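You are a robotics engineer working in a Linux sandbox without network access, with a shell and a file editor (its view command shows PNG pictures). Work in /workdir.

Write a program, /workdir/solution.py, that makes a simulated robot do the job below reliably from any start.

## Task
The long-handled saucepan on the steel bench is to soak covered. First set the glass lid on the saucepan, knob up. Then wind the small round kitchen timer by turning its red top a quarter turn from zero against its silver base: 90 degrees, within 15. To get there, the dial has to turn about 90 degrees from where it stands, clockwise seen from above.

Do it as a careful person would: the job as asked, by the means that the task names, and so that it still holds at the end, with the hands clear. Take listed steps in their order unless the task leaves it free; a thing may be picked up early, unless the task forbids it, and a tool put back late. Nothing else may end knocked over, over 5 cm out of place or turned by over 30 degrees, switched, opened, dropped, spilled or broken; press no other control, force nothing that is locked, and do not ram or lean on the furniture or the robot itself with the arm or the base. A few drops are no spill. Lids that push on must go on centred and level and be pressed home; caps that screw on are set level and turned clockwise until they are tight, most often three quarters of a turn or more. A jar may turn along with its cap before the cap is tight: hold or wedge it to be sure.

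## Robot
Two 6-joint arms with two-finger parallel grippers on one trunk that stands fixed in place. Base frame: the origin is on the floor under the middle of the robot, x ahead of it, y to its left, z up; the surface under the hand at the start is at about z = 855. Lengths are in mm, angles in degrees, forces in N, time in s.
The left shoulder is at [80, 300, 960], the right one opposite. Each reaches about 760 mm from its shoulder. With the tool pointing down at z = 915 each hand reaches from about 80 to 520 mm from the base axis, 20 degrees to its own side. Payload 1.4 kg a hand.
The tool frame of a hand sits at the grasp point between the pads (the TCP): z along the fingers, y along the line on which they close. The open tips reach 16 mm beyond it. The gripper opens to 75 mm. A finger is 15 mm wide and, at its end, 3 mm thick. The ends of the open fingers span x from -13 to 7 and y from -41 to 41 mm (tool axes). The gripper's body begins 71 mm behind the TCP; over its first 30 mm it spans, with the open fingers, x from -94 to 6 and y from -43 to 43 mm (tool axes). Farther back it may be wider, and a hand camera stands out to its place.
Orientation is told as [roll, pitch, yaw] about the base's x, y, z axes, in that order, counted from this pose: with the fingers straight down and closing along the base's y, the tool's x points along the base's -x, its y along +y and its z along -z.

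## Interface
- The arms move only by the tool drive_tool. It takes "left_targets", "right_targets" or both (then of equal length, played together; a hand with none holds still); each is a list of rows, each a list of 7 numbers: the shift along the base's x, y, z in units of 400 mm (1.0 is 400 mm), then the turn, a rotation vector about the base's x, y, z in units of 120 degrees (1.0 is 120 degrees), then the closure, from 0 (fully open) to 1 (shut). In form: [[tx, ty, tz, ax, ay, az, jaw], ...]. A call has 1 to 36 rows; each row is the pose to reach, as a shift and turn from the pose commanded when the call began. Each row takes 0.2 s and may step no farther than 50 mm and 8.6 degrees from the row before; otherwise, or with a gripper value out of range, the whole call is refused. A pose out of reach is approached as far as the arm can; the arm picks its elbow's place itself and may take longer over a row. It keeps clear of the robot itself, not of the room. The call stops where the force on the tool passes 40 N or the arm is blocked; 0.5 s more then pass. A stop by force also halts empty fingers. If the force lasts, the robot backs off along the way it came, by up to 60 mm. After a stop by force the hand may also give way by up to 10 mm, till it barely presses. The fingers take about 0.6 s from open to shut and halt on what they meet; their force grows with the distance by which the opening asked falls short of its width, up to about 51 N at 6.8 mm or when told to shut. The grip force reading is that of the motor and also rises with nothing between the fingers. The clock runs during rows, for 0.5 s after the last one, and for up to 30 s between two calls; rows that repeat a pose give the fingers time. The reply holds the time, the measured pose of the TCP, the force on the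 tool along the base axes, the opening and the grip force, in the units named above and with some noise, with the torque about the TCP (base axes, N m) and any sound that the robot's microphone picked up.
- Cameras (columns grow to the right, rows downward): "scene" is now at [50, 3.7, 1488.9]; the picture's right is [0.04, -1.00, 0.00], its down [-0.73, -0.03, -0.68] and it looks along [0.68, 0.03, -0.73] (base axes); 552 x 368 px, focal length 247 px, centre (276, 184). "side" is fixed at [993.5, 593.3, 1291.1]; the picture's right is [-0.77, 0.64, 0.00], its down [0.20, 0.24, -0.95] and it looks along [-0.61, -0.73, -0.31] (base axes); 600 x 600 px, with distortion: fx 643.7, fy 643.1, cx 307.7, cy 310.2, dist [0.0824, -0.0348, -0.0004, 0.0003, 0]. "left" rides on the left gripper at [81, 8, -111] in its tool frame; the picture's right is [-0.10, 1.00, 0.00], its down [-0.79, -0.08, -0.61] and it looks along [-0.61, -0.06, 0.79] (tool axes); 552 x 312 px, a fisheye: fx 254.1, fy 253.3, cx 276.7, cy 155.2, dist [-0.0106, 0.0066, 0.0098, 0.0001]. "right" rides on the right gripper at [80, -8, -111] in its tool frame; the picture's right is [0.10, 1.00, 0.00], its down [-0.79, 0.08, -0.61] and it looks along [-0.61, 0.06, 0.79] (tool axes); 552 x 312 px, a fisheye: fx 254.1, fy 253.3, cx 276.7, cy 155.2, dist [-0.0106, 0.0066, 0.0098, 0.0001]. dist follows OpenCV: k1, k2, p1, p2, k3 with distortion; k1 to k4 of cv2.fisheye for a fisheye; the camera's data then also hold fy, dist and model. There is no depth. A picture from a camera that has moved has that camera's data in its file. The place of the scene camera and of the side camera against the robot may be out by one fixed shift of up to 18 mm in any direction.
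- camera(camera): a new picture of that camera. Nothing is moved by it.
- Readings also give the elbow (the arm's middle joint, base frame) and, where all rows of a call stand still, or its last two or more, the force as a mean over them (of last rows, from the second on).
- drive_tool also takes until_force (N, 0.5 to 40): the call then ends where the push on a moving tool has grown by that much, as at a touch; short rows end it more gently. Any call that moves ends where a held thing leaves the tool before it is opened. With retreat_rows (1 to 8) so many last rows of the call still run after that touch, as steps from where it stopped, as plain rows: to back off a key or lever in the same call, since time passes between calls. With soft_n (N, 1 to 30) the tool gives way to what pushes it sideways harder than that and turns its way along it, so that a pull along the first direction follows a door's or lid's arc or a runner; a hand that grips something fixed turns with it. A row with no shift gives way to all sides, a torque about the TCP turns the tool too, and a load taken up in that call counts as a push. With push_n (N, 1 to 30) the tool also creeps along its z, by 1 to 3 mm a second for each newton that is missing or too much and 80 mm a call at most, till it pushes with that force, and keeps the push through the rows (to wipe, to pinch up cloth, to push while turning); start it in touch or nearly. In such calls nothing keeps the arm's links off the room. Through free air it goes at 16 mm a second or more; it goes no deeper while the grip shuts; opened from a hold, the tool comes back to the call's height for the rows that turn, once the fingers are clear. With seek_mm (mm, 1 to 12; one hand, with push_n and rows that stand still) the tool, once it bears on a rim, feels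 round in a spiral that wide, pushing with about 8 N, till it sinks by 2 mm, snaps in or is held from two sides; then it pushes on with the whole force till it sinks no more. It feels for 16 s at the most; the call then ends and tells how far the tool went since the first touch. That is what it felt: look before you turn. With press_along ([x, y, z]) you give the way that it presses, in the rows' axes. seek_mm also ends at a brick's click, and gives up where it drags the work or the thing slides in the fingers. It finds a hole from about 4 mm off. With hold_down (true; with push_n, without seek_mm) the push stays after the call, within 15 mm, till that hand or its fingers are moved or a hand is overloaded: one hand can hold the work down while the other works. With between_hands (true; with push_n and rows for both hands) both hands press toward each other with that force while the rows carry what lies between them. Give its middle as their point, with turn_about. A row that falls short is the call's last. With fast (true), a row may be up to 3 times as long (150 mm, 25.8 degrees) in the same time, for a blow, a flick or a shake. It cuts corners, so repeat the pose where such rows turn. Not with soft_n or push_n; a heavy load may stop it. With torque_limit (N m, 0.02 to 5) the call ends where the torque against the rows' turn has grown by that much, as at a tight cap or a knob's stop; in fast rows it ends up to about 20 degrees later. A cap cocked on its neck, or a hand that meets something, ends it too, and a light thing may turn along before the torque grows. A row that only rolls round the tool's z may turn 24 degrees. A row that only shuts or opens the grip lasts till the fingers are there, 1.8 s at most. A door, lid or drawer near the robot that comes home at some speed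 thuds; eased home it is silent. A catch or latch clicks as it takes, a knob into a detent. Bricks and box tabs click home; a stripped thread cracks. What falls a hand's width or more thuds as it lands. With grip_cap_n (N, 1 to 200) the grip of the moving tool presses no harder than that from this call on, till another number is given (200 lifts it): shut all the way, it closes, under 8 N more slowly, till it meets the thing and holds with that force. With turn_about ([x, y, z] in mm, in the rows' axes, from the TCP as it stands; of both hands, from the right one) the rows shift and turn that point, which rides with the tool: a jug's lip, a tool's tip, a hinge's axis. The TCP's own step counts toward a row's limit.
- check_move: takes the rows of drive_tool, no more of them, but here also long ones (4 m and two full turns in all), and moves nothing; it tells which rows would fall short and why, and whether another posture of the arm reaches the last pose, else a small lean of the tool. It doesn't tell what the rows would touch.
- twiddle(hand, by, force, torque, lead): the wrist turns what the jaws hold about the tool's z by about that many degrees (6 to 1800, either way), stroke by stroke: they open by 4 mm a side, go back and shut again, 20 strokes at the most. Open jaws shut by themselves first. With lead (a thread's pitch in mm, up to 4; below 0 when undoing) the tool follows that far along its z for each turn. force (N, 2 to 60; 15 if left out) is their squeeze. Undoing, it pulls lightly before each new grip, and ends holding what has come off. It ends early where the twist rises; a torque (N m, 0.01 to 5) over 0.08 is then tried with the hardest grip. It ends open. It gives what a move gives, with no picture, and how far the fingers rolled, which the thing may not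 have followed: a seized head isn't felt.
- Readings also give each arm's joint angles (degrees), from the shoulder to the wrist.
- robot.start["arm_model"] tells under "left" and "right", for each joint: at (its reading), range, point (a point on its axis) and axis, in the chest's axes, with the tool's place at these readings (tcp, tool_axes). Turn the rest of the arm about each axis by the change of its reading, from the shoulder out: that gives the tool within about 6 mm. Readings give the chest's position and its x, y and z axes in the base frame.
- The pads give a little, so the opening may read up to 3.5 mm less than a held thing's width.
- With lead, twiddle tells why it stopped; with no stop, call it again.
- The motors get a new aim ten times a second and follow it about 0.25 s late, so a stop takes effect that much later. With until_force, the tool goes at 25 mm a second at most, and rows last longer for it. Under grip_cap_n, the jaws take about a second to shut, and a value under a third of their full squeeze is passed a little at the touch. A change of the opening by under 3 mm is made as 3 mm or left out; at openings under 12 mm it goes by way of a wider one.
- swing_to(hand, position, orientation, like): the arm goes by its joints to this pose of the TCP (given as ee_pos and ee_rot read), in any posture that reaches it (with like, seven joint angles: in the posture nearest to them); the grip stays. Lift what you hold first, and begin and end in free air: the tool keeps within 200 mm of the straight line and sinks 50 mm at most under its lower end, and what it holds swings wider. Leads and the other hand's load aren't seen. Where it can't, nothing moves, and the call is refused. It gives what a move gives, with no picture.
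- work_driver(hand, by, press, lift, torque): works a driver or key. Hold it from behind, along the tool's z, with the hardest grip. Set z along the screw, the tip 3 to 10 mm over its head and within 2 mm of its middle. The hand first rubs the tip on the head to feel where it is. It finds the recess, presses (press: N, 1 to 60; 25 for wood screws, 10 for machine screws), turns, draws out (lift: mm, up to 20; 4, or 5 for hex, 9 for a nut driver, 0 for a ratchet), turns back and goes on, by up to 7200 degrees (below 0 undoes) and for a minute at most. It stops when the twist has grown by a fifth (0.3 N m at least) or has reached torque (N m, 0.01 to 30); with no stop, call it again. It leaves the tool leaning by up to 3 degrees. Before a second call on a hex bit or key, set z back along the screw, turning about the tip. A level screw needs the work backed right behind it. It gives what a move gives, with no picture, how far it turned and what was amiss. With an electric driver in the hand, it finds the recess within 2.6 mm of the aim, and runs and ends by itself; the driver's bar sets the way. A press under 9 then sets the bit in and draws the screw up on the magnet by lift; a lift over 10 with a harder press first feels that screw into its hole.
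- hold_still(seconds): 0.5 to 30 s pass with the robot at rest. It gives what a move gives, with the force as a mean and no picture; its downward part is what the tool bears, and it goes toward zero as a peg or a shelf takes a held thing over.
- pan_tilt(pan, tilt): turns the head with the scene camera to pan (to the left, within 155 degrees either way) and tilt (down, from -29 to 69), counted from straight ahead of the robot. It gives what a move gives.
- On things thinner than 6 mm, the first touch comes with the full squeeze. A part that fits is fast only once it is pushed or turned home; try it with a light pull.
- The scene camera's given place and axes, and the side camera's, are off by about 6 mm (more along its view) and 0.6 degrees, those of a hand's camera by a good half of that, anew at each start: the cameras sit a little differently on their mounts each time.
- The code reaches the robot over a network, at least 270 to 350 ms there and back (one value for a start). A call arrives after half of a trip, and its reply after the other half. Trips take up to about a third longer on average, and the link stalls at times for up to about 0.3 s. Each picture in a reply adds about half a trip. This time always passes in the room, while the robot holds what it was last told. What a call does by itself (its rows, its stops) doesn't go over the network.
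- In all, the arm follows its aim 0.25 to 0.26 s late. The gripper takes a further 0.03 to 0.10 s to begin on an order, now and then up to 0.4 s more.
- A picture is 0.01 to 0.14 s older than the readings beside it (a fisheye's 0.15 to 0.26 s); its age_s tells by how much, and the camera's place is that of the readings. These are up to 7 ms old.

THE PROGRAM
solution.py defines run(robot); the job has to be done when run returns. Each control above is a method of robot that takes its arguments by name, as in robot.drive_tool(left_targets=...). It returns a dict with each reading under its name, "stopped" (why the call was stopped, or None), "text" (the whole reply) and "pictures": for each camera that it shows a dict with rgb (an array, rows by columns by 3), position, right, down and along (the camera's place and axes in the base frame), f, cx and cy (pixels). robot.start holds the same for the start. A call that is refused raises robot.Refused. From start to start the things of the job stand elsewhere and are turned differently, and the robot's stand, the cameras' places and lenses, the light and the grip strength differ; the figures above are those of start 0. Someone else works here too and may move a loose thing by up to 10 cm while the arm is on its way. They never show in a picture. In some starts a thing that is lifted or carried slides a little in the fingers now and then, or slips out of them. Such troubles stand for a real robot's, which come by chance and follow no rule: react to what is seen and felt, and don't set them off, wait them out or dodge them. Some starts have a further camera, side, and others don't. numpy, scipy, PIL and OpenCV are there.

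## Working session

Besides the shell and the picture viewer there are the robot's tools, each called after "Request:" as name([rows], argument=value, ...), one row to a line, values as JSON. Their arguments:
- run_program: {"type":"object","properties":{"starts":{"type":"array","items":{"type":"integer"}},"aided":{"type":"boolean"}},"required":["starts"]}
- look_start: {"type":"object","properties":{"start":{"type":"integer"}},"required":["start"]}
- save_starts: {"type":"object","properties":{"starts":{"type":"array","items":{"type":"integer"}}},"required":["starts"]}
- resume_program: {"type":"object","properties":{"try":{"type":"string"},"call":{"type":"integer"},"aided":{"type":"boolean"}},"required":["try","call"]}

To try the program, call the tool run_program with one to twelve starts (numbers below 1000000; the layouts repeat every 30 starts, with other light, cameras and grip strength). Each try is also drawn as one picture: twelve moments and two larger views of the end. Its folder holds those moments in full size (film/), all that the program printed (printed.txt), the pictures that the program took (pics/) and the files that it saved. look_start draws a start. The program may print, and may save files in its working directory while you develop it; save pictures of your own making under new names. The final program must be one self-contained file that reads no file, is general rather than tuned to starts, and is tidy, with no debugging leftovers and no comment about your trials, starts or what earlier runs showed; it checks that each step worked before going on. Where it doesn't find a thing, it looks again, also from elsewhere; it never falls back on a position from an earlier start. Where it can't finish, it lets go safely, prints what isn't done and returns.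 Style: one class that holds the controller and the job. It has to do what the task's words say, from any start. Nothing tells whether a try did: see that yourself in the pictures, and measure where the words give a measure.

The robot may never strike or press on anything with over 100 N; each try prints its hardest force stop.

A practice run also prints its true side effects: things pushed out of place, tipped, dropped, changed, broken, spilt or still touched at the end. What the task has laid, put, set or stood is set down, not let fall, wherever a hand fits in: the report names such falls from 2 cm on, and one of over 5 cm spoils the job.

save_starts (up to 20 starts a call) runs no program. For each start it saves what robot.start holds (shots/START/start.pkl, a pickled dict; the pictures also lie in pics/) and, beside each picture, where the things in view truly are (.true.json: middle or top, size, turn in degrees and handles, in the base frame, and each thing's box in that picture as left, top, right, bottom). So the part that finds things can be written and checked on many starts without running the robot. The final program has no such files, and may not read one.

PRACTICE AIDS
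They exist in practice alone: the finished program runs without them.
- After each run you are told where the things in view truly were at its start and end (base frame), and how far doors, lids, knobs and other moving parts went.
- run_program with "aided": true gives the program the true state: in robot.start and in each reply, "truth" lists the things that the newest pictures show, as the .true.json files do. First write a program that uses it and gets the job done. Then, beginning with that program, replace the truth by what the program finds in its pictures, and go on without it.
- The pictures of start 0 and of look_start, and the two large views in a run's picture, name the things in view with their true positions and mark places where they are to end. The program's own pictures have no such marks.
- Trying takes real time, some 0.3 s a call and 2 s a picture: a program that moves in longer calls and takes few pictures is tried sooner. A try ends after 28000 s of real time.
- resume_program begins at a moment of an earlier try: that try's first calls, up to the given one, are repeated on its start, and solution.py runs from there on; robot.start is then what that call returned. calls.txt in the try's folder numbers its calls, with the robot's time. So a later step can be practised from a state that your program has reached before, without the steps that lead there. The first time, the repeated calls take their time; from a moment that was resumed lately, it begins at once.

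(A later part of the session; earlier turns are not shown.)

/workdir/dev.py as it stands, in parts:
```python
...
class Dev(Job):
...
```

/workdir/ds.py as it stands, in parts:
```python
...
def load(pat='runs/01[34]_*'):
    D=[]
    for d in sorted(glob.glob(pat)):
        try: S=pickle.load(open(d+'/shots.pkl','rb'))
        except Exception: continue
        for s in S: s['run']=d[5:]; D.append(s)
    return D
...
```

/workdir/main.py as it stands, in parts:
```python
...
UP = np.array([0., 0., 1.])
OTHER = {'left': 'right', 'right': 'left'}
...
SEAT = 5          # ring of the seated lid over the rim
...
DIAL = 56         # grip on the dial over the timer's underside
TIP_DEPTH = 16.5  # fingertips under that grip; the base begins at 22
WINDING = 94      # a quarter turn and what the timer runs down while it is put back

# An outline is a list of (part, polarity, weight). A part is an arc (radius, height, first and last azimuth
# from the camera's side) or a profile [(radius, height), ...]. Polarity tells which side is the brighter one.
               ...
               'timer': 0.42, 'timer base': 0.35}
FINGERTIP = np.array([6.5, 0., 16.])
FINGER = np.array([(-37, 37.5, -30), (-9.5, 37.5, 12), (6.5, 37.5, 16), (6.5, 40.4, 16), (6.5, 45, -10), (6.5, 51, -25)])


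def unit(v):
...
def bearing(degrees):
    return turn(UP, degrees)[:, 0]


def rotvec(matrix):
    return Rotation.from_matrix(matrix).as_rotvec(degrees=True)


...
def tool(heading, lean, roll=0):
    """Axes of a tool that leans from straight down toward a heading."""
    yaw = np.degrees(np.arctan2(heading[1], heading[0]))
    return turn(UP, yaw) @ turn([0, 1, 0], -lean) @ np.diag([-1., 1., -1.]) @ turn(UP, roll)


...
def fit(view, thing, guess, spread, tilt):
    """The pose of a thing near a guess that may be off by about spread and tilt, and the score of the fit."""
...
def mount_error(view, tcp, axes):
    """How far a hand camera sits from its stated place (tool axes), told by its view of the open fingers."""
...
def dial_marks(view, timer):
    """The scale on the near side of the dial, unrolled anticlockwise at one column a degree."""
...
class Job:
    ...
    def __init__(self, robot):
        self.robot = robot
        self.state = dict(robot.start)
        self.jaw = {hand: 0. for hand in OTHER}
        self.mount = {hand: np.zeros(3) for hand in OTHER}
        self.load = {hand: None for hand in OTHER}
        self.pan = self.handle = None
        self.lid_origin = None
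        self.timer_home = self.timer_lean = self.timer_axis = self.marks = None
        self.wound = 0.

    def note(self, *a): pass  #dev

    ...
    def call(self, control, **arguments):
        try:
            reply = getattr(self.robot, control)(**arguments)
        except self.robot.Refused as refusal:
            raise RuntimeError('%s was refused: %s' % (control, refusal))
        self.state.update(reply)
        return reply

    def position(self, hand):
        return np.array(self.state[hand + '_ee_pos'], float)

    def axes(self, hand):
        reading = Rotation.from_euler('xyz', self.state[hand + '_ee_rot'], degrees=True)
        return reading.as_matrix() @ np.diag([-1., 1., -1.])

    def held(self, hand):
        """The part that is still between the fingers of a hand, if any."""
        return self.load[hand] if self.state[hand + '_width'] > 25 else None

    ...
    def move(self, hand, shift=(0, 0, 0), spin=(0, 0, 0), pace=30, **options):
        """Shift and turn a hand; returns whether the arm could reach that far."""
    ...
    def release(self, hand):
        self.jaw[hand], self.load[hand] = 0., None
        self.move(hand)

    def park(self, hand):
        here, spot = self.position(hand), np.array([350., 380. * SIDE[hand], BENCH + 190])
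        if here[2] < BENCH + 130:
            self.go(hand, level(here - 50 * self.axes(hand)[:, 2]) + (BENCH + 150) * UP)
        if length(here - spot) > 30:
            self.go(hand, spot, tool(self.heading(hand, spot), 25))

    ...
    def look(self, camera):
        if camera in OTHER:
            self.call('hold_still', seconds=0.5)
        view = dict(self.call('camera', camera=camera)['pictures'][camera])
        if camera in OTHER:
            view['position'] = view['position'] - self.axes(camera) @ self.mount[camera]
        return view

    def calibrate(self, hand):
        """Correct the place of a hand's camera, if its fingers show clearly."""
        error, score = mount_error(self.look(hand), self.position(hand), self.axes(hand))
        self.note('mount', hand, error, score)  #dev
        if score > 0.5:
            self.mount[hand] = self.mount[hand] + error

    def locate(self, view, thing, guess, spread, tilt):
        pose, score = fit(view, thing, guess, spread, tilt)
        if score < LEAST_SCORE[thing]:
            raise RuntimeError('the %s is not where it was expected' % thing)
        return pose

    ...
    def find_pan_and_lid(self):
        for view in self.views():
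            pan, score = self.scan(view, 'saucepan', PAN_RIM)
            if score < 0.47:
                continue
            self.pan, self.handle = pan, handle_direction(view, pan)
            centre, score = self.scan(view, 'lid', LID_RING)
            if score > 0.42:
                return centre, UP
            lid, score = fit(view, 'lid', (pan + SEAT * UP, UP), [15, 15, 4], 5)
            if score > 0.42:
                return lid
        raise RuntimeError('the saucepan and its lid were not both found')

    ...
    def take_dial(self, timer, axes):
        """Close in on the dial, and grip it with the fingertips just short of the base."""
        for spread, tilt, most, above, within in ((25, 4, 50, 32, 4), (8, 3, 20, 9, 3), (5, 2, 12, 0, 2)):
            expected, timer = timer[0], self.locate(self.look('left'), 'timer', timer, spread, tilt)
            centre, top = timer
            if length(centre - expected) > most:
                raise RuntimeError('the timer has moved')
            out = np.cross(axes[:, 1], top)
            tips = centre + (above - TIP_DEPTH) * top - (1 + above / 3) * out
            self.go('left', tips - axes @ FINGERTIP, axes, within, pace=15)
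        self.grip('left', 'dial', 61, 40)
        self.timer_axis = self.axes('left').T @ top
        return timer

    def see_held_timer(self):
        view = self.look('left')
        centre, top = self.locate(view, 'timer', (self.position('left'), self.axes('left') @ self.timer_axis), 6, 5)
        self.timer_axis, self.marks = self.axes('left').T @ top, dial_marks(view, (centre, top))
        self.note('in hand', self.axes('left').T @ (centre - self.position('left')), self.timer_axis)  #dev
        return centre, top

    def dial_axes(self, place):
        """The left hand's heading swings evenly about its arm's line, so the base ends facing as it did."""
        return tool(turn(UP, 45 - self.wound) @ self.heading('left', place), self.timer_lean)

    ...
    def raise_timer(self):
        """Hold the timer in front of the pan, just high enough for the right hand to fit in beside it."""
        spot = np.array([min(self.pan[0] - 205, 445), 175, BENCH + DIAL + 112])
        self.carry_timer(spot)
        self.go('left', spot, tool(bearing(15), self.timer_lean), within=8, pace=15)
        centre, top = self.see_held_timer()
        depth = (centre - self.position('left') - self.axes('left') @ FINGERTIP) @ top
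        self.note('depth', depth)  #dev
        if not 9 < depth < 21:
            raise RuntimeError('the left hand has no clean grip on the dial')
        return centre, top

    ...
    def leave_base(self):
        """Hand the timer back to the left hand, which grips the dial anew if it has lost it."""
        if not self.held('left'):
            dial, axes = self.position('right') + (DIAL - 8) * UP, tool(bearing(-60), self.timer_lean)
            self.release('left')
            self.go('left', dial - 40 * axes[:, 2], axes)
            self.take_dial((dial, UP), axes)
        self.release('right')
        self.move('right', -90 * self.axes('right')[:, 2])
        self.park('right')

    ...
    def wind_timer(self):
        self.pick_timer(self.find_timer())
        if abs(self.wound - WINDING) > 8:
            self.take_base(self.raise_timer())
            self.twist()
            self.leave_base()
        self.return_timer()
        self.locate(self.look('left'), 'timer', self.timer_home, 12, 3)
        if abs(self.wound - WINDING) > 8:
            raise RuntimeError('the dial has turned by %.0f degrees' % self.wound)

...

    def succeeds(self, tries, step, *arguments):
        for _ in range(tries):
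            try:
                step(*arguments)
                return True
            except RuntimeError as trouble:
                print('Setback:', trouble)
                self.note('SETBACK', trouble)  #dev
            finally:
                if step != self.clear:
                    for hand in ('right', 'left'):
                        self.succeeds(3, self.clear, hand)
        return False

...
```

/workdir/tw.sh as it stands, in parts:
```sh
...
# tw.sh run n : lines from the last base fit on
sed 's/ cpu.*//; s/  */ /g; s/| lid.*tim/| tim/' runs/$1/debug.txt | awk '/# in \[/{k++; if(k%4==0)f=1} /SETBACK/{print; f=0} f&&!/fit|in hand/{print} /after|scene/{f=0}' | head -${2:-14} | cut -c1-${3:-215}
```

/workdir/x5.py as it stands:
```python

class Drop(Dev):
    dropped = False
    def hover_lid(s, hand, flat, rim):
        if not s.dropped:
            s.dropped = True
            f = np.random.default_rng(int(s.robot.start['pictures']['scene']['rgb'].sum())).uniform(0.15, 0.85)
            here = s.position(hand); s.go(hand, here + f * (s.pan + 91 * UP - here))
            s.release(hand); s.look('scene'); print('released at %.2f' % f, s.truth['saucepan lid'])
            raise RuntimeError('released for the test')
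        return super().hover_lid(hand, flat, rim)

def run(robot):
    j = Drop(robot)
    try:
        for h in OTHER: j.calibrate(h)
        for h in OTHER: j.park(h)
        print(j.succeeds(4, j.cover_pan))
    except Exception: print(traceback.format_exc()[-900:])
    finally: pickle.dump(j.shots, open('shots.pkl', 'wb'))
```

View /workdir/v/a.png

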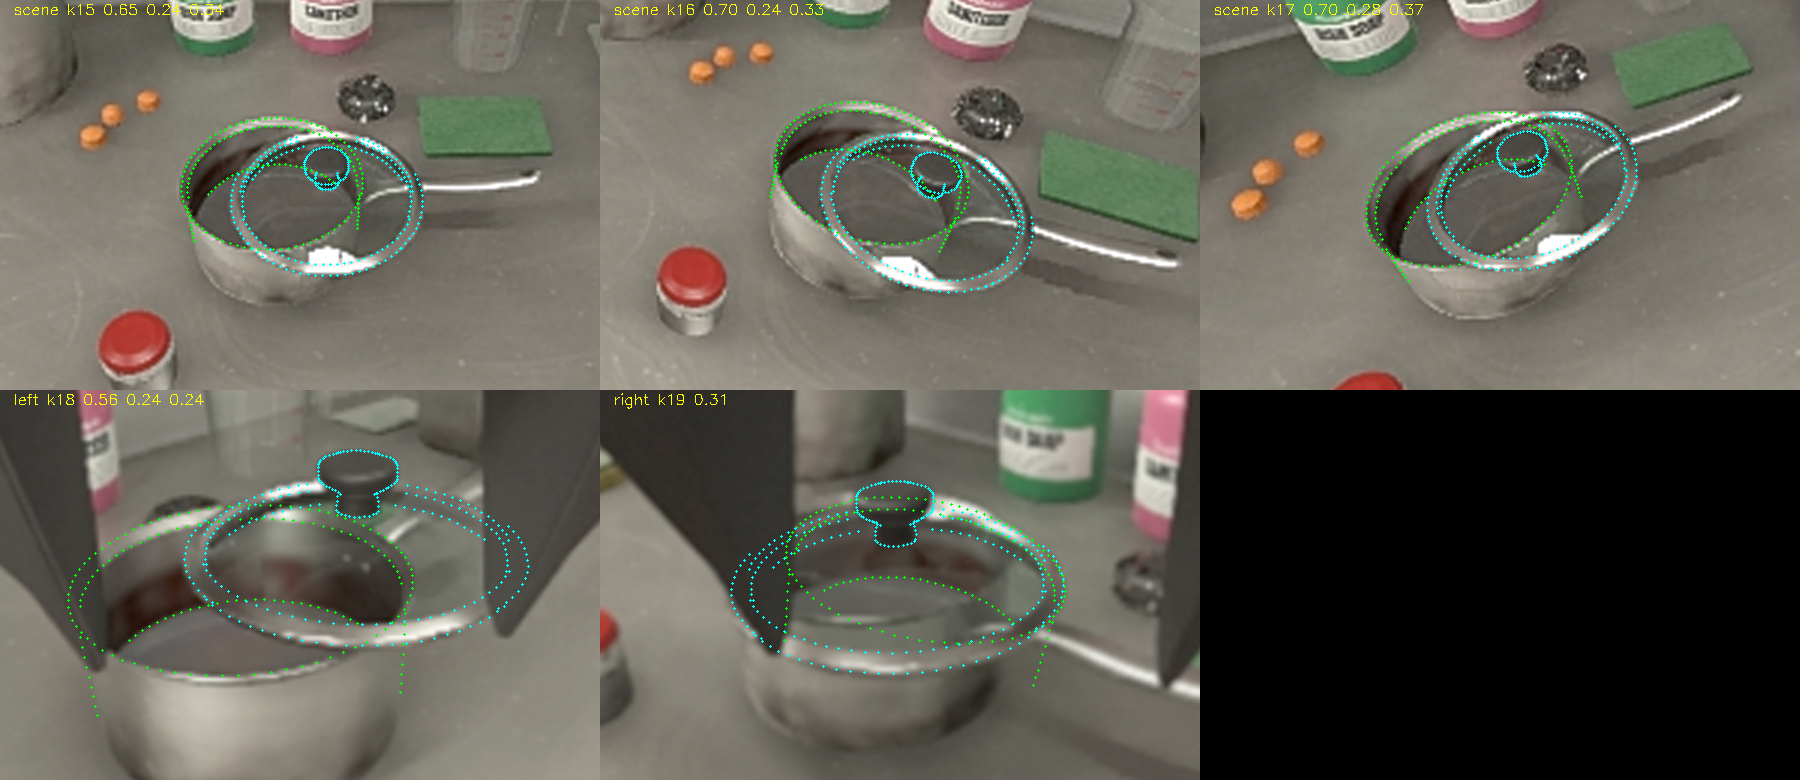

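```bash
cd /workdir; python - <<'E'
s=open('main.py').read()
s=s.replace("""            lid, score = fit(view, 'lid', (pan + SEAT * UP, UP), [15, 15, 4], 5)
            if score > 0.42:
""","""            on_pan = [fit(view, 'lid', (pan + SEAT * UP, UP), [spread, spread, 4], 5) for spread in (15, 45)]
            lid, score = max(on_pan, key=lambda found: found[1])
            if score > 0.42:
""")
open('main.py','w').write(s)
E
grep -n "released for" -B3 -A3 runs/026_start46/debug.txt | cut -c1-120; sed -n 60,72p runs/026_start46/calls.txt | cut -c1-150
cat > x6.py <<'E'

def run(robot):
    j = Dev(robot)
    try:
        for h in OTHER: j.calibrate(h)
        for h in OTHER: j.park(h)
        print(j.succeeds(4, j.cover_pan))
    except Exception: print(traceback.format_exc()[-900:])
    finally: pickle.dump(j.shots, open('shots.pkl', 'wb'))
E
cat main.py dev.py x6.py > solution.py
```

```text
53-62 100.3 right [  0.    0.  102.1] [0. 0. 0.] 1.0 -> [ 442.6 -116.6 1041.5] [0.1, -60.5, 25.0] 40.0 F [-0.7, -0.6, -6
54-63 102.5 right [101.1 121.5  -1.8] [0. 0. 0.] 1.0 -> [ 543.     3.4 1046.3] [-0.8, -61.4, 26.3] 40.0 F [-4.6, -3.5, -
55-64 104.0 right [0. 0. 0.] [0. 0. 0.] 0.0 -> [ 549.1    6.8 1056.4] [-0.3, -64.1, 25.5] 75.0 F [-1.5, -2.2, -3.6] | li
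56:   # SETBACK released for the test
57-66 108.5 right [-199.1 -386.8  -11.4] [ -3.3  39.8 -39.1] 0.0 -> [ 350.9 -375.  1058.3] [0.5, -27.0, -16.3] 75.0 F [-
58-67 111.3 left [-69.4 257.6 -35.2] [ 1.3 14.3 40.9] 0.0 -> [ 352.8  379.4 1047.6] [0.0, -25.6, 15.2] 75.0 F [-0.5, -0.
59-   # fit scene 15 saucepan score 0.65 [568.8  50.6 950.1] off [28.8 50.6  2.1] tip 0.0 cpu 0.5
60 97.2 s drive_tool
61 98.5 s drive_tool
62 100.3 s drive_tool
63 102.5 s drive_tool
64 104.0 s drive_tool
65 104.3 s camera
66 108.5 s drive_tool
67 111.3 s drive_tool
68 112.7 s pan_tilt
69 113.0 s camera
70 116.3 s pan_tilt
71 116.6 s camera
72 120.1 s pan_tilt
```

Request:
resume_program(try="026_start46", call=80, aided=true)

```text
start 46: the program ran to its end; ended at 213 s after 50 calls; force stops 0; side effects: none; picture: runs/027_start46/film.png
truly, at the start (base frame, mm): saucepan lid middle [520.0, -170.0, 884.0], turned -90.0 degrees; saucepan middle [580.0, -33.0, 904.0], turned -90.0 degrees; dial middle [427.0, 165.0, 903.0], turned to 0.0 degrees (shut 0.0, open 355.0); kitchen timer middle [427.0, 165.0, 872.0], turned 134.0 degrees; cutlery drawer middle [514.0, -425.0, 680.0], slid to 0.0 (shut 0.0, open 400.0); utensil drawer middle [519.0, 45.0, 704.0], slid to 0.0 (shut 0.0, open 400.0); carrot end middle [735.0, 275.0, 863.0], turned -10.0 degrees; sponge middle [620.0, 580.0, 871.0]; scouring pad middle [750.0, -190.0, 860.0], turned -90.0 degrees; steam pan middle [710.0, -510.0, 905.0], turned -90.0 degrees; carrot end middle [775.0, 260.0, 863.0], turned -90.0 degrees; carrot end middle [800.0, 220.0, 863.0], turned -50.0 degrees
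truly, at the end (base frame, mm): saucepan lid middle [588.0, 56.0, 971.0], turned -83.0 degrees; saucepan middle [586.0, -28.0, 904.0], turned -90.0 degrees; dial middle [427.0, 165.0, 903.0], turned to 0.0 degrees (shut 0.0, open 355.0); kitchen timer middle [427.0, 165.0, 872.0], turned 134.0 degrees; sponge middle [620.0, 580.0, 871.0]; cutlery drawer middle [514.0, -425.0, 680.0], slid to 0.0 (shut 0.0, open 400.0); steam pan middle [710.0, -510.0, 905.0], turned -90.0 degrees; carrot end middle [735.0, 275.0, 863.0], turned -10.0 degrees
truly, parts that move: dial turns from 0 (shut) to 355 (open) degrees: 0 at the start, 0 to 0 on the way, 0 at the end; cutlery drawer slides from 0 (shut) to 400 (open) mm: 0 at the start, 0 to 0 on the way, 0 at the end; utensil drawer slides from 0 (shut) to 400 (open) mm: 0 at the start, 0 to 0 on the way, 0 at the end; towel drawer slides from 0 (shut) to 400 (open) mm: 0 at the start, 0 to 0 on the way, 0 at the end; sanitiser pump slides from 0 (shut) to 20 (open) mm: -0 at the start, -0 to -0 on the way, -0 at the end; dish soap pump slides from 0 (shut) to 20 (open) mm: -0 at the start, -0 to -0 on the way, -0 at the end
True
```

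```bash
cd /workdir; cat > x7.py <<'E'

class Drop(Dev):
    dropped = lost = False
    def take_base(s, timer):
        if not s.dropped:
            s.dropped = True
            s.jaw['left'] = 0.19; s.load['left'] = None; s.move('left'); s.release('left'); s.look('scene')
            t = s.truth['kitchen timer']; print('dropped', t['centre'], t['tilt'])
            raise RuntimeError('released for the test')
        return super().take_base(timer)
    def twist(s):
        if not s.lost:
            s.lost = True; first = s.axes('left')
            s.move('left', spin=-40 * UP); s.wound = -rotvec(s.axes('left') @ first.T)[2]
            s.release('left')
            raise RuntimeError('dial released for the test')
        super().twist()

def run(robot):
    j = Drop(robot)
    try:
        for h in OTHER: j.calibrate(h)
        for h in OTHER: j.park(h)
        j.find_pan_and_lid()
        print(j.succeeds(6, j.wind_timer))
    except Exception: print(traceback.format_exc()[-900:])
    finally: pickle.dump(j.shots, open('shots.pkl', 'wb'))
E
cat main.py dev.py x7.py > solution.py
```

```text
(no output)
```

Request:
run_program(starts=[30,46,39], aided=true)

```text
start 30: the program ran to its end; ended at 260 s after 170 calls; force stops 0; side effects: kitchen timer was dropped, not set down; picture: runs/028_start30/film.png
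truly, at the start (base frame, mm): saucepan lid middle [570.0, -220.0, 884.0], turned -90.0 degrees; saucepan middle [630.0, -83.0, 904.0], turned -90.0 degrees; dial middle [561.0, 158.0, 903.0], turned to 0.0 degrees (shut 0.0, open 355.0); kitchen timer middle [561.0, 158.0, 872.0], turned -51.0 degrees; cutlery drawer middle [564.0, -475.0, 680.0], slid to 0.0 (shut 0.0, open 400.0); sponge middle [670.0, 530.0, 871.0]; utensil drawer middle [569.0, -5.0, 704.0], slid to 0.0 (shut 0.0, open 400.0); carrot end middle [785.0, 225.0, 863.0], turned -10.0 degrees; scouring pad middle [800.0, -240.0, 860.0], turned -90.0 degrees; carrot end middle [825.0, 210.0, 863.0], turned -90.0 degrees; steam pan middle [760.0, -560.0, 905.0], turned -90.0 degrees
truly, at the end (base frame, mm): saucepan lid middle [570.0, -220.0, 884.0], turned -90.0 degrees; saucepan middle [630.0, -83.0, 904.0], turned -90.0 degrees; dial middle [562.0, 157.0, 903.0], turned to 85.3 degrees (shut 0.0, open 355.0); kitchen timer middle [562.0, 157.0, 872.0], turned -23.0 degrees; sponge middle [670.0, 530.0, 871.0]; cutlery drawer middle [564.0, -475.0, 680.0], slid to 0.0 (shut 0.0, open 400.0)
truly, parts that move: dial turns from 0 (shut) to 355 (open) degrees: 0 at the start, 0 to 87.1 on the way, 85.3 at the end; cutlery drawer slides from 0 (shut) to 400 (open) mm: 0 at the start, 0 to 0 on the way, 0 at the end; utensil drawer slides from 0 (shut) to 400 (open) mm: 0 at the start, 0 to 0 on the way, 0 at the end; towel drawer slides from 0 (shut) to 400 (open) mm: 0 at the start, 0 to 0 on the way, 0 at the end; dish soap pump slides from 0 (shut) to 20 (open) mm: -0 at the start, -0 to -0 on the way, -0 at the end
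dropped [433.0, 175.0, 872.0] 0
Setback: released for the test
Setback: dial released for the test
True

start 46: the program ran to its end; ended at 243 s after 163 calls; force stops 0; side effects: none; picture: runs/028_start46/film.png
truly, at the start (base frame, mm): saucepan lid middle [520.0, -170.0, 884.0], turned -90.0 degrees; saucepan middle [580.0, -33.0, 904.0], turned -90.0 degrees; dial middle [427.0, 165.0, 903.0], turned to 0.0 degrees (shut 0.0, open 355.0); kitchen timer middle [427.0, 165.0, 872.0], turned 134.0 degrees; cutlery drawer middle [514.0, -425.0, 680.0], slid to 0.0 (shut 0.0, open 400.0); utensil drawer middle [519.0, 45.0, 704.0], slid to 0.0 (shut 0.0, open 400.0); carrot end middle [735.0, 275.0, 863.0], turned -10.0 degrees; sponge middle [620.0, 580.0, 871.0]; scouring pad middle [750.0, -190.0, 860.0], turned -90.0 degrees; steam pan middle [710.0, -510.0, 905.0], turned -90.0 degrees; carrot end middle [775.0, 260.0, 863.0], turned -90.0 degrees; carrot end middle [800.0, 220.0, 863.0], turned -50.0 degrees
truly, at the end (base frame, mm): saucepan lid middle [520.0, -170.0, 884.0], turned -90.0 degrees; saucepan middle [580.0, -33.0, 904.0], turned -90.0 degrees; dial middle [428.0, 169.0, 903.0], turned to 86.2 degrees (shut 0.0, open 355.0); kitchen timer middle [428.0, 169.0, 872.0], turned 164.0 degrees; sponge middle [620.0, 580.0, 871.0]; cutlery drawer middle [514.0, -425.0, 680.0], slid to 0.0 (shut 0.0, open 400.0); steam pan middle [710.0, -510.0, 905.0], turned -90.0 degrees; carrot end middle [735.0, 275.0, 863.0], turned -10.0 degrees
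truly, parts that move: dial turns from 0 (shut) to 355 (open) degrees: 0 at the start, 0 to 87.6 on the way, 86.2 at the end; cutlery drawer slides from 0 (shut) to 400 (open) mm: 0 at the start, 0 to 0 on the way, 0 at the end; utensil drawer slides from 0 (shut) to 400 (open) mm: 0 at the start, 0 to 0 on the way, 0 at the end; towel drawer slides from 0 (shut) to 400 (open) mm: 0 at the start, 0 to 0 on the way, 0 at the end
dropped [361.0, 174.0, 872.0] 0
Setback: released for the test
Setback: dial released for the test
True

start 39: the program ran to its end; ended at 287 s after 185 calls; force stops 0; side effects: none; picture: runs/028_start39/film.png
truly, at the start (base frame, mm): saucepan lid middle [570.0, -120.0, 884.0], turned -90.0 degrees; saucepan middle [630.0, 17.0, 904.0], turned -90.0 degrees; dial middle [451.0, 68.0, 903.0], turned to 0.0 degrees (shut 0.0, open 355.0); kitchen timer middle [451.0, 68.0, 872.0], turned 43.0 degrees; cutlery drawer middle [564.0, -375.0, 680.0], slid to 0.0 (shut 0.0, open 400.0); utensil drawer middle [569.0, 95.0, 704.0], slid to 0.0 (shut 0.0, open 400.0); carrot end middle [785.0, 325.0, 863.0], turned -10.0 degrees; steam pan middle [760.0, -460.0, 905.0], turned -90.0 degrees; carrot end middle [825.0, 310.0, 863.0], turned -90.0 degrees; sponge middle [670.0, 630.0, 871.0]; scouring pad middle [800.0, -140.0, 860.0], turned -90.0 degrees
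truly, at the end (base frame, mm): saucepan lid middle [570.0, -120.0, 884.0], turned -90.0 degrees; saucepan middle [630.0, 17.0, 904.0], turned -90.0 degrees; dial middle [450.0, 72.0, 903.0], turned to 84.7 degrees (shut 0.0, open 355.0); kitchen timer middle [450.0, 72.0, 872.0], turned 70.0 degrees; cutlery drawer middle [564.0, -375.0, 680.0], slid to 0.0 (shut 0.0, open 400.0); sponge middle [670.0, 630.0, 871.0]; steam pan middle [760.0, -460.0, 905.0], turned -90.0 degrees
truly, parts that move: dial turns from 0 (shut) to 355 (open) degrees: 0 at the start, 0 to 86.2 on the way, 84.7 at the end; cutlery drawer slides from 0 (shut) to 400 (open) mm: 0 at the start, 0 to 0 on the way, 0 at the end; utensil drawer slides from 0 (shut) to 400 (open) mm: 0 at the start, 0 to 0 on the way, 0 at the end; towel drawer slides from 0 (shut) to 400 (open) mm: 0 at the start, 0 to 0 on the way, 0 at the end
dropped [418.0, 174.0, 872.0] 0
Setback: released for the test
Setback: the dial slipped out of the left hand
Setback: dial released for the test
True
```

```bash
cd /workdir; cp main.py main_v28.py; python - <<'E'
s=open('main.py').read()
def rep(a,b):
    global s
    assert s.count(a)==1,(s.count(a),a)
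    s=s.replace(a,b)
rep("""WINDING = 94      # a quarter turn and what the timer runs down while it is put back
""","""WINDING = 94      # a quarter turn and what the timer runs down while it is put back
RUN_DOWN = 0.1    # degrees a second: one turn an hour
""")
rep("""FINGER = np.array([(-37, 37.5, -30), (-9.5, 37.5, 12), (6.5, 37.5, 16), (6.5, 40.4, 16), (6.5, 45, -10), (6.5, 51, -25)])
""","""FINGER = np.array([(-37, 37.5, -30), (-9.5, 37.5, 12), (6.5, 37.5, 16),
                   (6.5, 40.4, 16), (6.5, 45, -10), (6.5, 51, -25)])
""")
rep("FINGERTIP = np.array","\n# The tip of the fingers, and the edge of an open finger as the hand's camera sees it, in tool axes.\nFINGERTIP = np.array")
rep("""        self.timer_home = self.timer_lean = self.timer_axis = self.marks = None
""","""        self.timer_home = self.timer_lean = self.timer_grip = self.marks = None
""")
rep("""        self.state.update(reply)
        return reply
""","""        before = self.state['t']
        self.state.update(reply)
        self.wound = max(self.wound - RUN_DOWN * (self.state['t'] - before), 0)
        return reply
""")
rep("""        self.timer_axis = self.axes('left').T @ top
        return timer
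""","""        self.note_grip(timer)
        return timer
""")
a=s.index("    def see_held_timer(self):");b=s.index("    def dial_axes")
s=s[:a]+'''    def note_grip(self, timer):
        self.timer_grip = (timer[0] - self.position('left')) @ self.axes('left'), timer[1] @ self.axes('left')

    def held_timer(self):
        centre, top = self.timer_grip
        return self.position('left') + self.axes('left') @ centre, self.axes('left') @ top

    def see_held_timer(self):
        """Look how the timer sits in the left hand, in which it may have slid."""
        view = self.look('left')
        timer = self.locate(view, 'timer', self.held_timer(), 6, 5)
        self.note_grip(timer)
        self.marks = dial_marks(view, timer)
        self.note('in hand', *self.timer_grip)  #dev
        return timer

    def is_wound(self):
        return abs(self.wound - 90) < 9

'''+s[b:]
rep("""        if not self.held('left'):
            dial, axes = self.position('right') + (DIAL - 8) * UP, tool(bearing(-60), self.timer_lean)
""","""        if not self.held('left'):
            dial, axes = self.position('right') + (DIAL - 8) * UP, tool(bearing(15 - self.wound), self.timer_lean)
""")
rep("""        centre, top = self.see_held_timer()
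        spot = home + self.position('left') - centre
""","""        self.works(self.see_held_timer)
        centre, top = self.held_timer()
        spot = home + self.position('left') - centre
""")
rep("""        if abs(self.wound - WINDING) > 8:
            self.take_base""","""        if not self.is_wound():
            self.take_base""")
rep("""        if abs(self.wound - WINDING) > 8:
            raise""","""        if not self.is_wound():
            raise""")
a=s.index("    def succeeds(self");b=s.index("def run(robot):")
s=s[:a]+'''    def clear_hands(self):
        for hand in ('right', 'left'):
            if not any(self.works(self.clear, hand) for _ in range(3)):
                print('The %s hand could not be cleared.' % hand)

    def works(self, step, *arguments):
        try:
            step(*arguments)
        except RuntimeError as trouble:
            print('Setback:', trouble)
            self.note('SETBACK', trouble)  #dev
            return False
        return True

    def achieve(self, step, tries):
        """Begin a step anew till it works, clearing the hands after each try."""
        for _ in range(tries):
            worked = self.works(step)
            self.clear_hands()
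            if worked:
                return True
        return False

    def run(self):
        self.achieve(self.calibrate, 2)
        if not self.achieve(self.cover_pan, 12):
            print('Not done: the lid is not seated on the saucepan, and the timer is not wound.')
        elif not self.achieve(self.wind_timer, 12):
            print('Not done: the lid is on, but the timer is not wound and back in its place.')
        elif not self.achieve(self.confirm_lid, 2):
            print('Not done: the timer is wound, but the lid can no longer be seen on the saucepan.')
        else:
            print('Done: the lid is on and the timer is wound by about %.0f degrees.' % self.wound)


'''+s[b:]
a=s.index("    def calibrate(self, hand):");b=s.index("    def locate(")
s=s[:a]+'''    def calibrate(self):
        """Correct the place of each hand's camera, if its fingers show clearly."""
        for hand in OTHER:
            error, score = mount_error(self.look(hand), self.position(hand), self.axes(hand))
            self.note('mount', hand, error, score)  #dev
            if score > 0.5:
                self.mount[hand] = self.mount[hand] + error

'''+s[b:]
open('main.py','w').write(s)
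E
sed -i 's/for h in OTHER: j.calibrate(h)/j.calibrate()/; s/j.succeeds(\([0-9]*\), \(j\.[a-z_]*\))/j.achieve(\2, \1)/' x3.py x5.py x6.py x7.py
cat > fin.sh <<'E'
#!/bin/bash
grep -v '#dev$' main.py | cat -s | python -c "
import sys,re
s=sys.stdin.read()
s=re.sub(r'\n\n(def |class )',r'\n\n\n\1',s)
sys.stdout.write(s)" > solution.py
python -m py_compile solution.py; awk 'length>120{print FILENAME": "FNR": "length}' solution.py; wc solution.py
E
chmod +x fin.sh; ./fin.sh; python -m pyflakes solution.py 2>&1 | head; sed -n '/^class Job/,/# Moving/p' solution.py | head -40; grep -n "tim .* 9[0-9]\.[0-9]" runs/025_start30/debug.txt | awk '{print $2, $NF}' | sed -n '1p;4p;8p;$p'
```

```text
  747  4413 34389 solution.py
python3.13: No module named pyflakes
class Job:
    """Controller and job. A step that finds something amiss raises RuntimeError and is begun anew."""

    def __init__(self, robot):
        self.robot = robot
        self.state = dict(robot.start)
        self.jaw = {hand: 0. for hand in OTHER}
        self.mount = {hand: np.zeros(3) for hand in OTHER}
        self.load = {hand: None for hand in OTHER}
        self.pan = self.handle = None
        self.lid_origin = None
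        self.timer_home = self.timer_lean = self.timer_grip = self.marks = None
        self.wound = 0.

    # Readings and reach

    def call(self, control, **arguments):
        try:
            reply = getattr(self.robot, control)(**arguments)
        except self.robot.Refused as refusal:
            raise RuntimeError('%s was refused: %s' % (control, refusal))
        before = self.state['t']
        self.state.update(reply)
        self.wound = max(self.wound - RUN_DOWN * (self.state['t'] - before), 0)
        return reply

    def position(self, hand):
        return np.array(self.state[hand + '_ee_pos'], float)

    def axes(self, hand):
        reading = Rotation.from_euler('xyz', self.state[hand + '_ee_rot'], degrees=True)
        return reading.as_matrix() @ np.diag([-1., 1., -1.])

    def held(self, hand):
        """The part that is still between the fingers of a hand, if any."""
        return self.load[hand] if self.state[hand + '_width'] > 25 else None

    def radial(self, hand, point):
        return level(point - [60, 300 * SIDE[hand], 0])

139.8 93.2
146.8 93.2
159.0 93.0
176.7 91.8
```

```bash
cd /workdir; grep -B22 "# depth" runs/025_start32/debug.txt | sed 's/ F \[[^]]*\]//; s/ cpu.*//; s/| lid.*tim/tim/; s/  */ /g' | cut -c1-170 | tail -20; grep -h "# depth" runs/02[358]_*/debug.txt | awk '{printf "%s ", $3}'
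```

```text
108 173.5 right [-223.6 -352. 11.4] [ -4.7 34.6 -41.4] 0.0 -> [ 349.1 -379.2 1051.2] [-0.4, -25.7, -15.1] 74.9 tim [480.0, 186.0, 872.0] 0 0.0 
109 176.7 left [-122.6 297.1 -41.6] [ 2. 15.4 42.3] 0.0 -> [ 354. 384.9 1042.6] [0.1, -24.9, 15.1] 74.9 tim [480.0, 186.0, 872.0] 0 0.0 
 # fit scene 20 timer score 0.77 [474.2 200.2 907.4] off [-65.8 200.2 -3.6] tip 0.2
112 181.6 left [ 57.1 -198.5 -50.2] [-0. -0.1 16.3] 0.0 -> [403.7 181.9 993.3] [-0.7, -24.6, 31.3] 74.9 tim [480.0, 186.0, 872.0] 0 0.0 
 # fit left 21 timer score 0.93 [482.8 184.2 909.9] off [ 8.6 -16.1 2.5] tip 4.2
115 186.1 left [ 69.1 -3.4 -50. ] [0.8 0. 0.5] 0.0 -> [471. 178.1 944.6] [0.5, -24.8, 31.4] 74.9 tim [480.0, 186.0, 872.0] 0 0.0 
 # fit left 22 timer score 0.90 [481.8 186.7 909.8] off [-1.1 2.5 -0. ] tip 0.8
118 189.6 left [ 6.3 5.6 -24.8] [-0.3 -0.4 -0.2] 0.0 -> [481.5 184.6 923.2] [-0.4, -25.8, 31.9] 74.9 tim [480.0, 186.0, 872.0] 0 0.0 
119 190.8 left [-4.1 -0.9 -3.4] [-0.1 0.9 -0.3] 0.0 -> [479.3 183.9 918.9] [-0.1, -25.2, 31.5] 74.9 tim [480.0, 186.0, 872.0] 0 0.0 
 # fit left 23 timer score 0.94 [481.9 186.7 909.6] off [ 0.1 0. -0.2] tip 0.4
122 194.3 left [ 0.4 0.9 -8.4] [-0. 0.2 -0. ] 0.0 -> [478.3 184.7 912.5] [0.0, -25.2, 31.5] 74.9 tim [480.0, 186.0, 872.0] 0 0.0 
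123 195.5 left [ 1.3 0.1 -2.1] [-0.1 0.2 -0. ] 0.0 -> [478.9 184.5 909.9] [0.0, -25.2, 31.5] 74.9 tim [480.0, 186.0, 872.0] 0 0.0 
124 197.1 left [0. 0. 0.] [0. 0. 0.] 1.0 -> [479.4 184.3 907. ] [0.2, -24.6, 31.2] 60.8 tim [480.0, 187.0, 873.0] 2 0.1 
125 198.8 left [ 0. 0. 40.] [0. 0. 0.] 1.0 -> [474.7 185.5 933.2] [1.7, -23.4, 30.6] 60.8 tim [475.0, 189.0, 899.0] 3 0.1 
126 200.2 left [-24.5 -3.8 17.8] [-0.6 -2.2 -3.2] 1.0 -> [451.4 181.7 949.7] [0.4, -24.3, 28.5] 60.8 tim [453.0, 186.0, 915.0] 2 0.1 
127 201.6 left [-26.1 -6.7 1.3] [-0. -0.8 -2.6] 1.0 -> [426.3 175.7 951.3] [-0.2, -24.9, 26.1] 60.8 tim [428.0, 180.0, 917.0] 1 0.1 
128 203.6 left [-1. -0.7 71.7] [ 0.2 -0. -11. ] 1.0 -> [ 424.5 174. 1020.5] [0.2, -25.0, 14.9] 60.8 tim [427.0, 177.0, 986.0] 2 0.0 
 # fit left 24 timer score 0.78 [ 428.7 175.8 1024. ] off [4.2 1.9 3.4] tip 1.4
 # in hand [-5.5 0.7 -1.1] [-0.5 0. -0.9]
 # depth 20.8
18.7 10.7 16.8 16.3 12.0 17.9 15.2 20.8 16.1 13.6 14.3 16.8 15.6 15.8 16.2 17.1 15.5 18.2 16.1 19.3 16.0 19.4 16.9 16.6 17.1 
```

```bash
cd /workdir; python - <<'E'
s=open('main.py').read()
def rep(a,b):
    global s
    assert s.count(a)==1,(s.count(a),a)
    s=s.replace(a,b)
rep("        self.wound = 0.\n","        self.tip_aim = TIP_DEPTH\n        self.wound = 0.\n")
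rep("(above - TIP_DEPTH) * top","(above - self.tip_aim) * top")
rep("""        if not 9 < depth < 21:
""","""        if not 9 < depth < 21:
            self.tip_aim = np.clip(self.tip_aim + (TIP_DEPTH - depth) / 2, 11, 20)
""")
rep("note_grip(self, timer)","remember_grip(self, timer)")
s=s.replace("self.note_grip(","self.remember_grip(")
open('main.py','w').write(s)
E
./fin.sh; grep -n "note\|dev" solution.py; cp solution.py final_v1.py
```

```text
  749  4427 34520 solution.py
```

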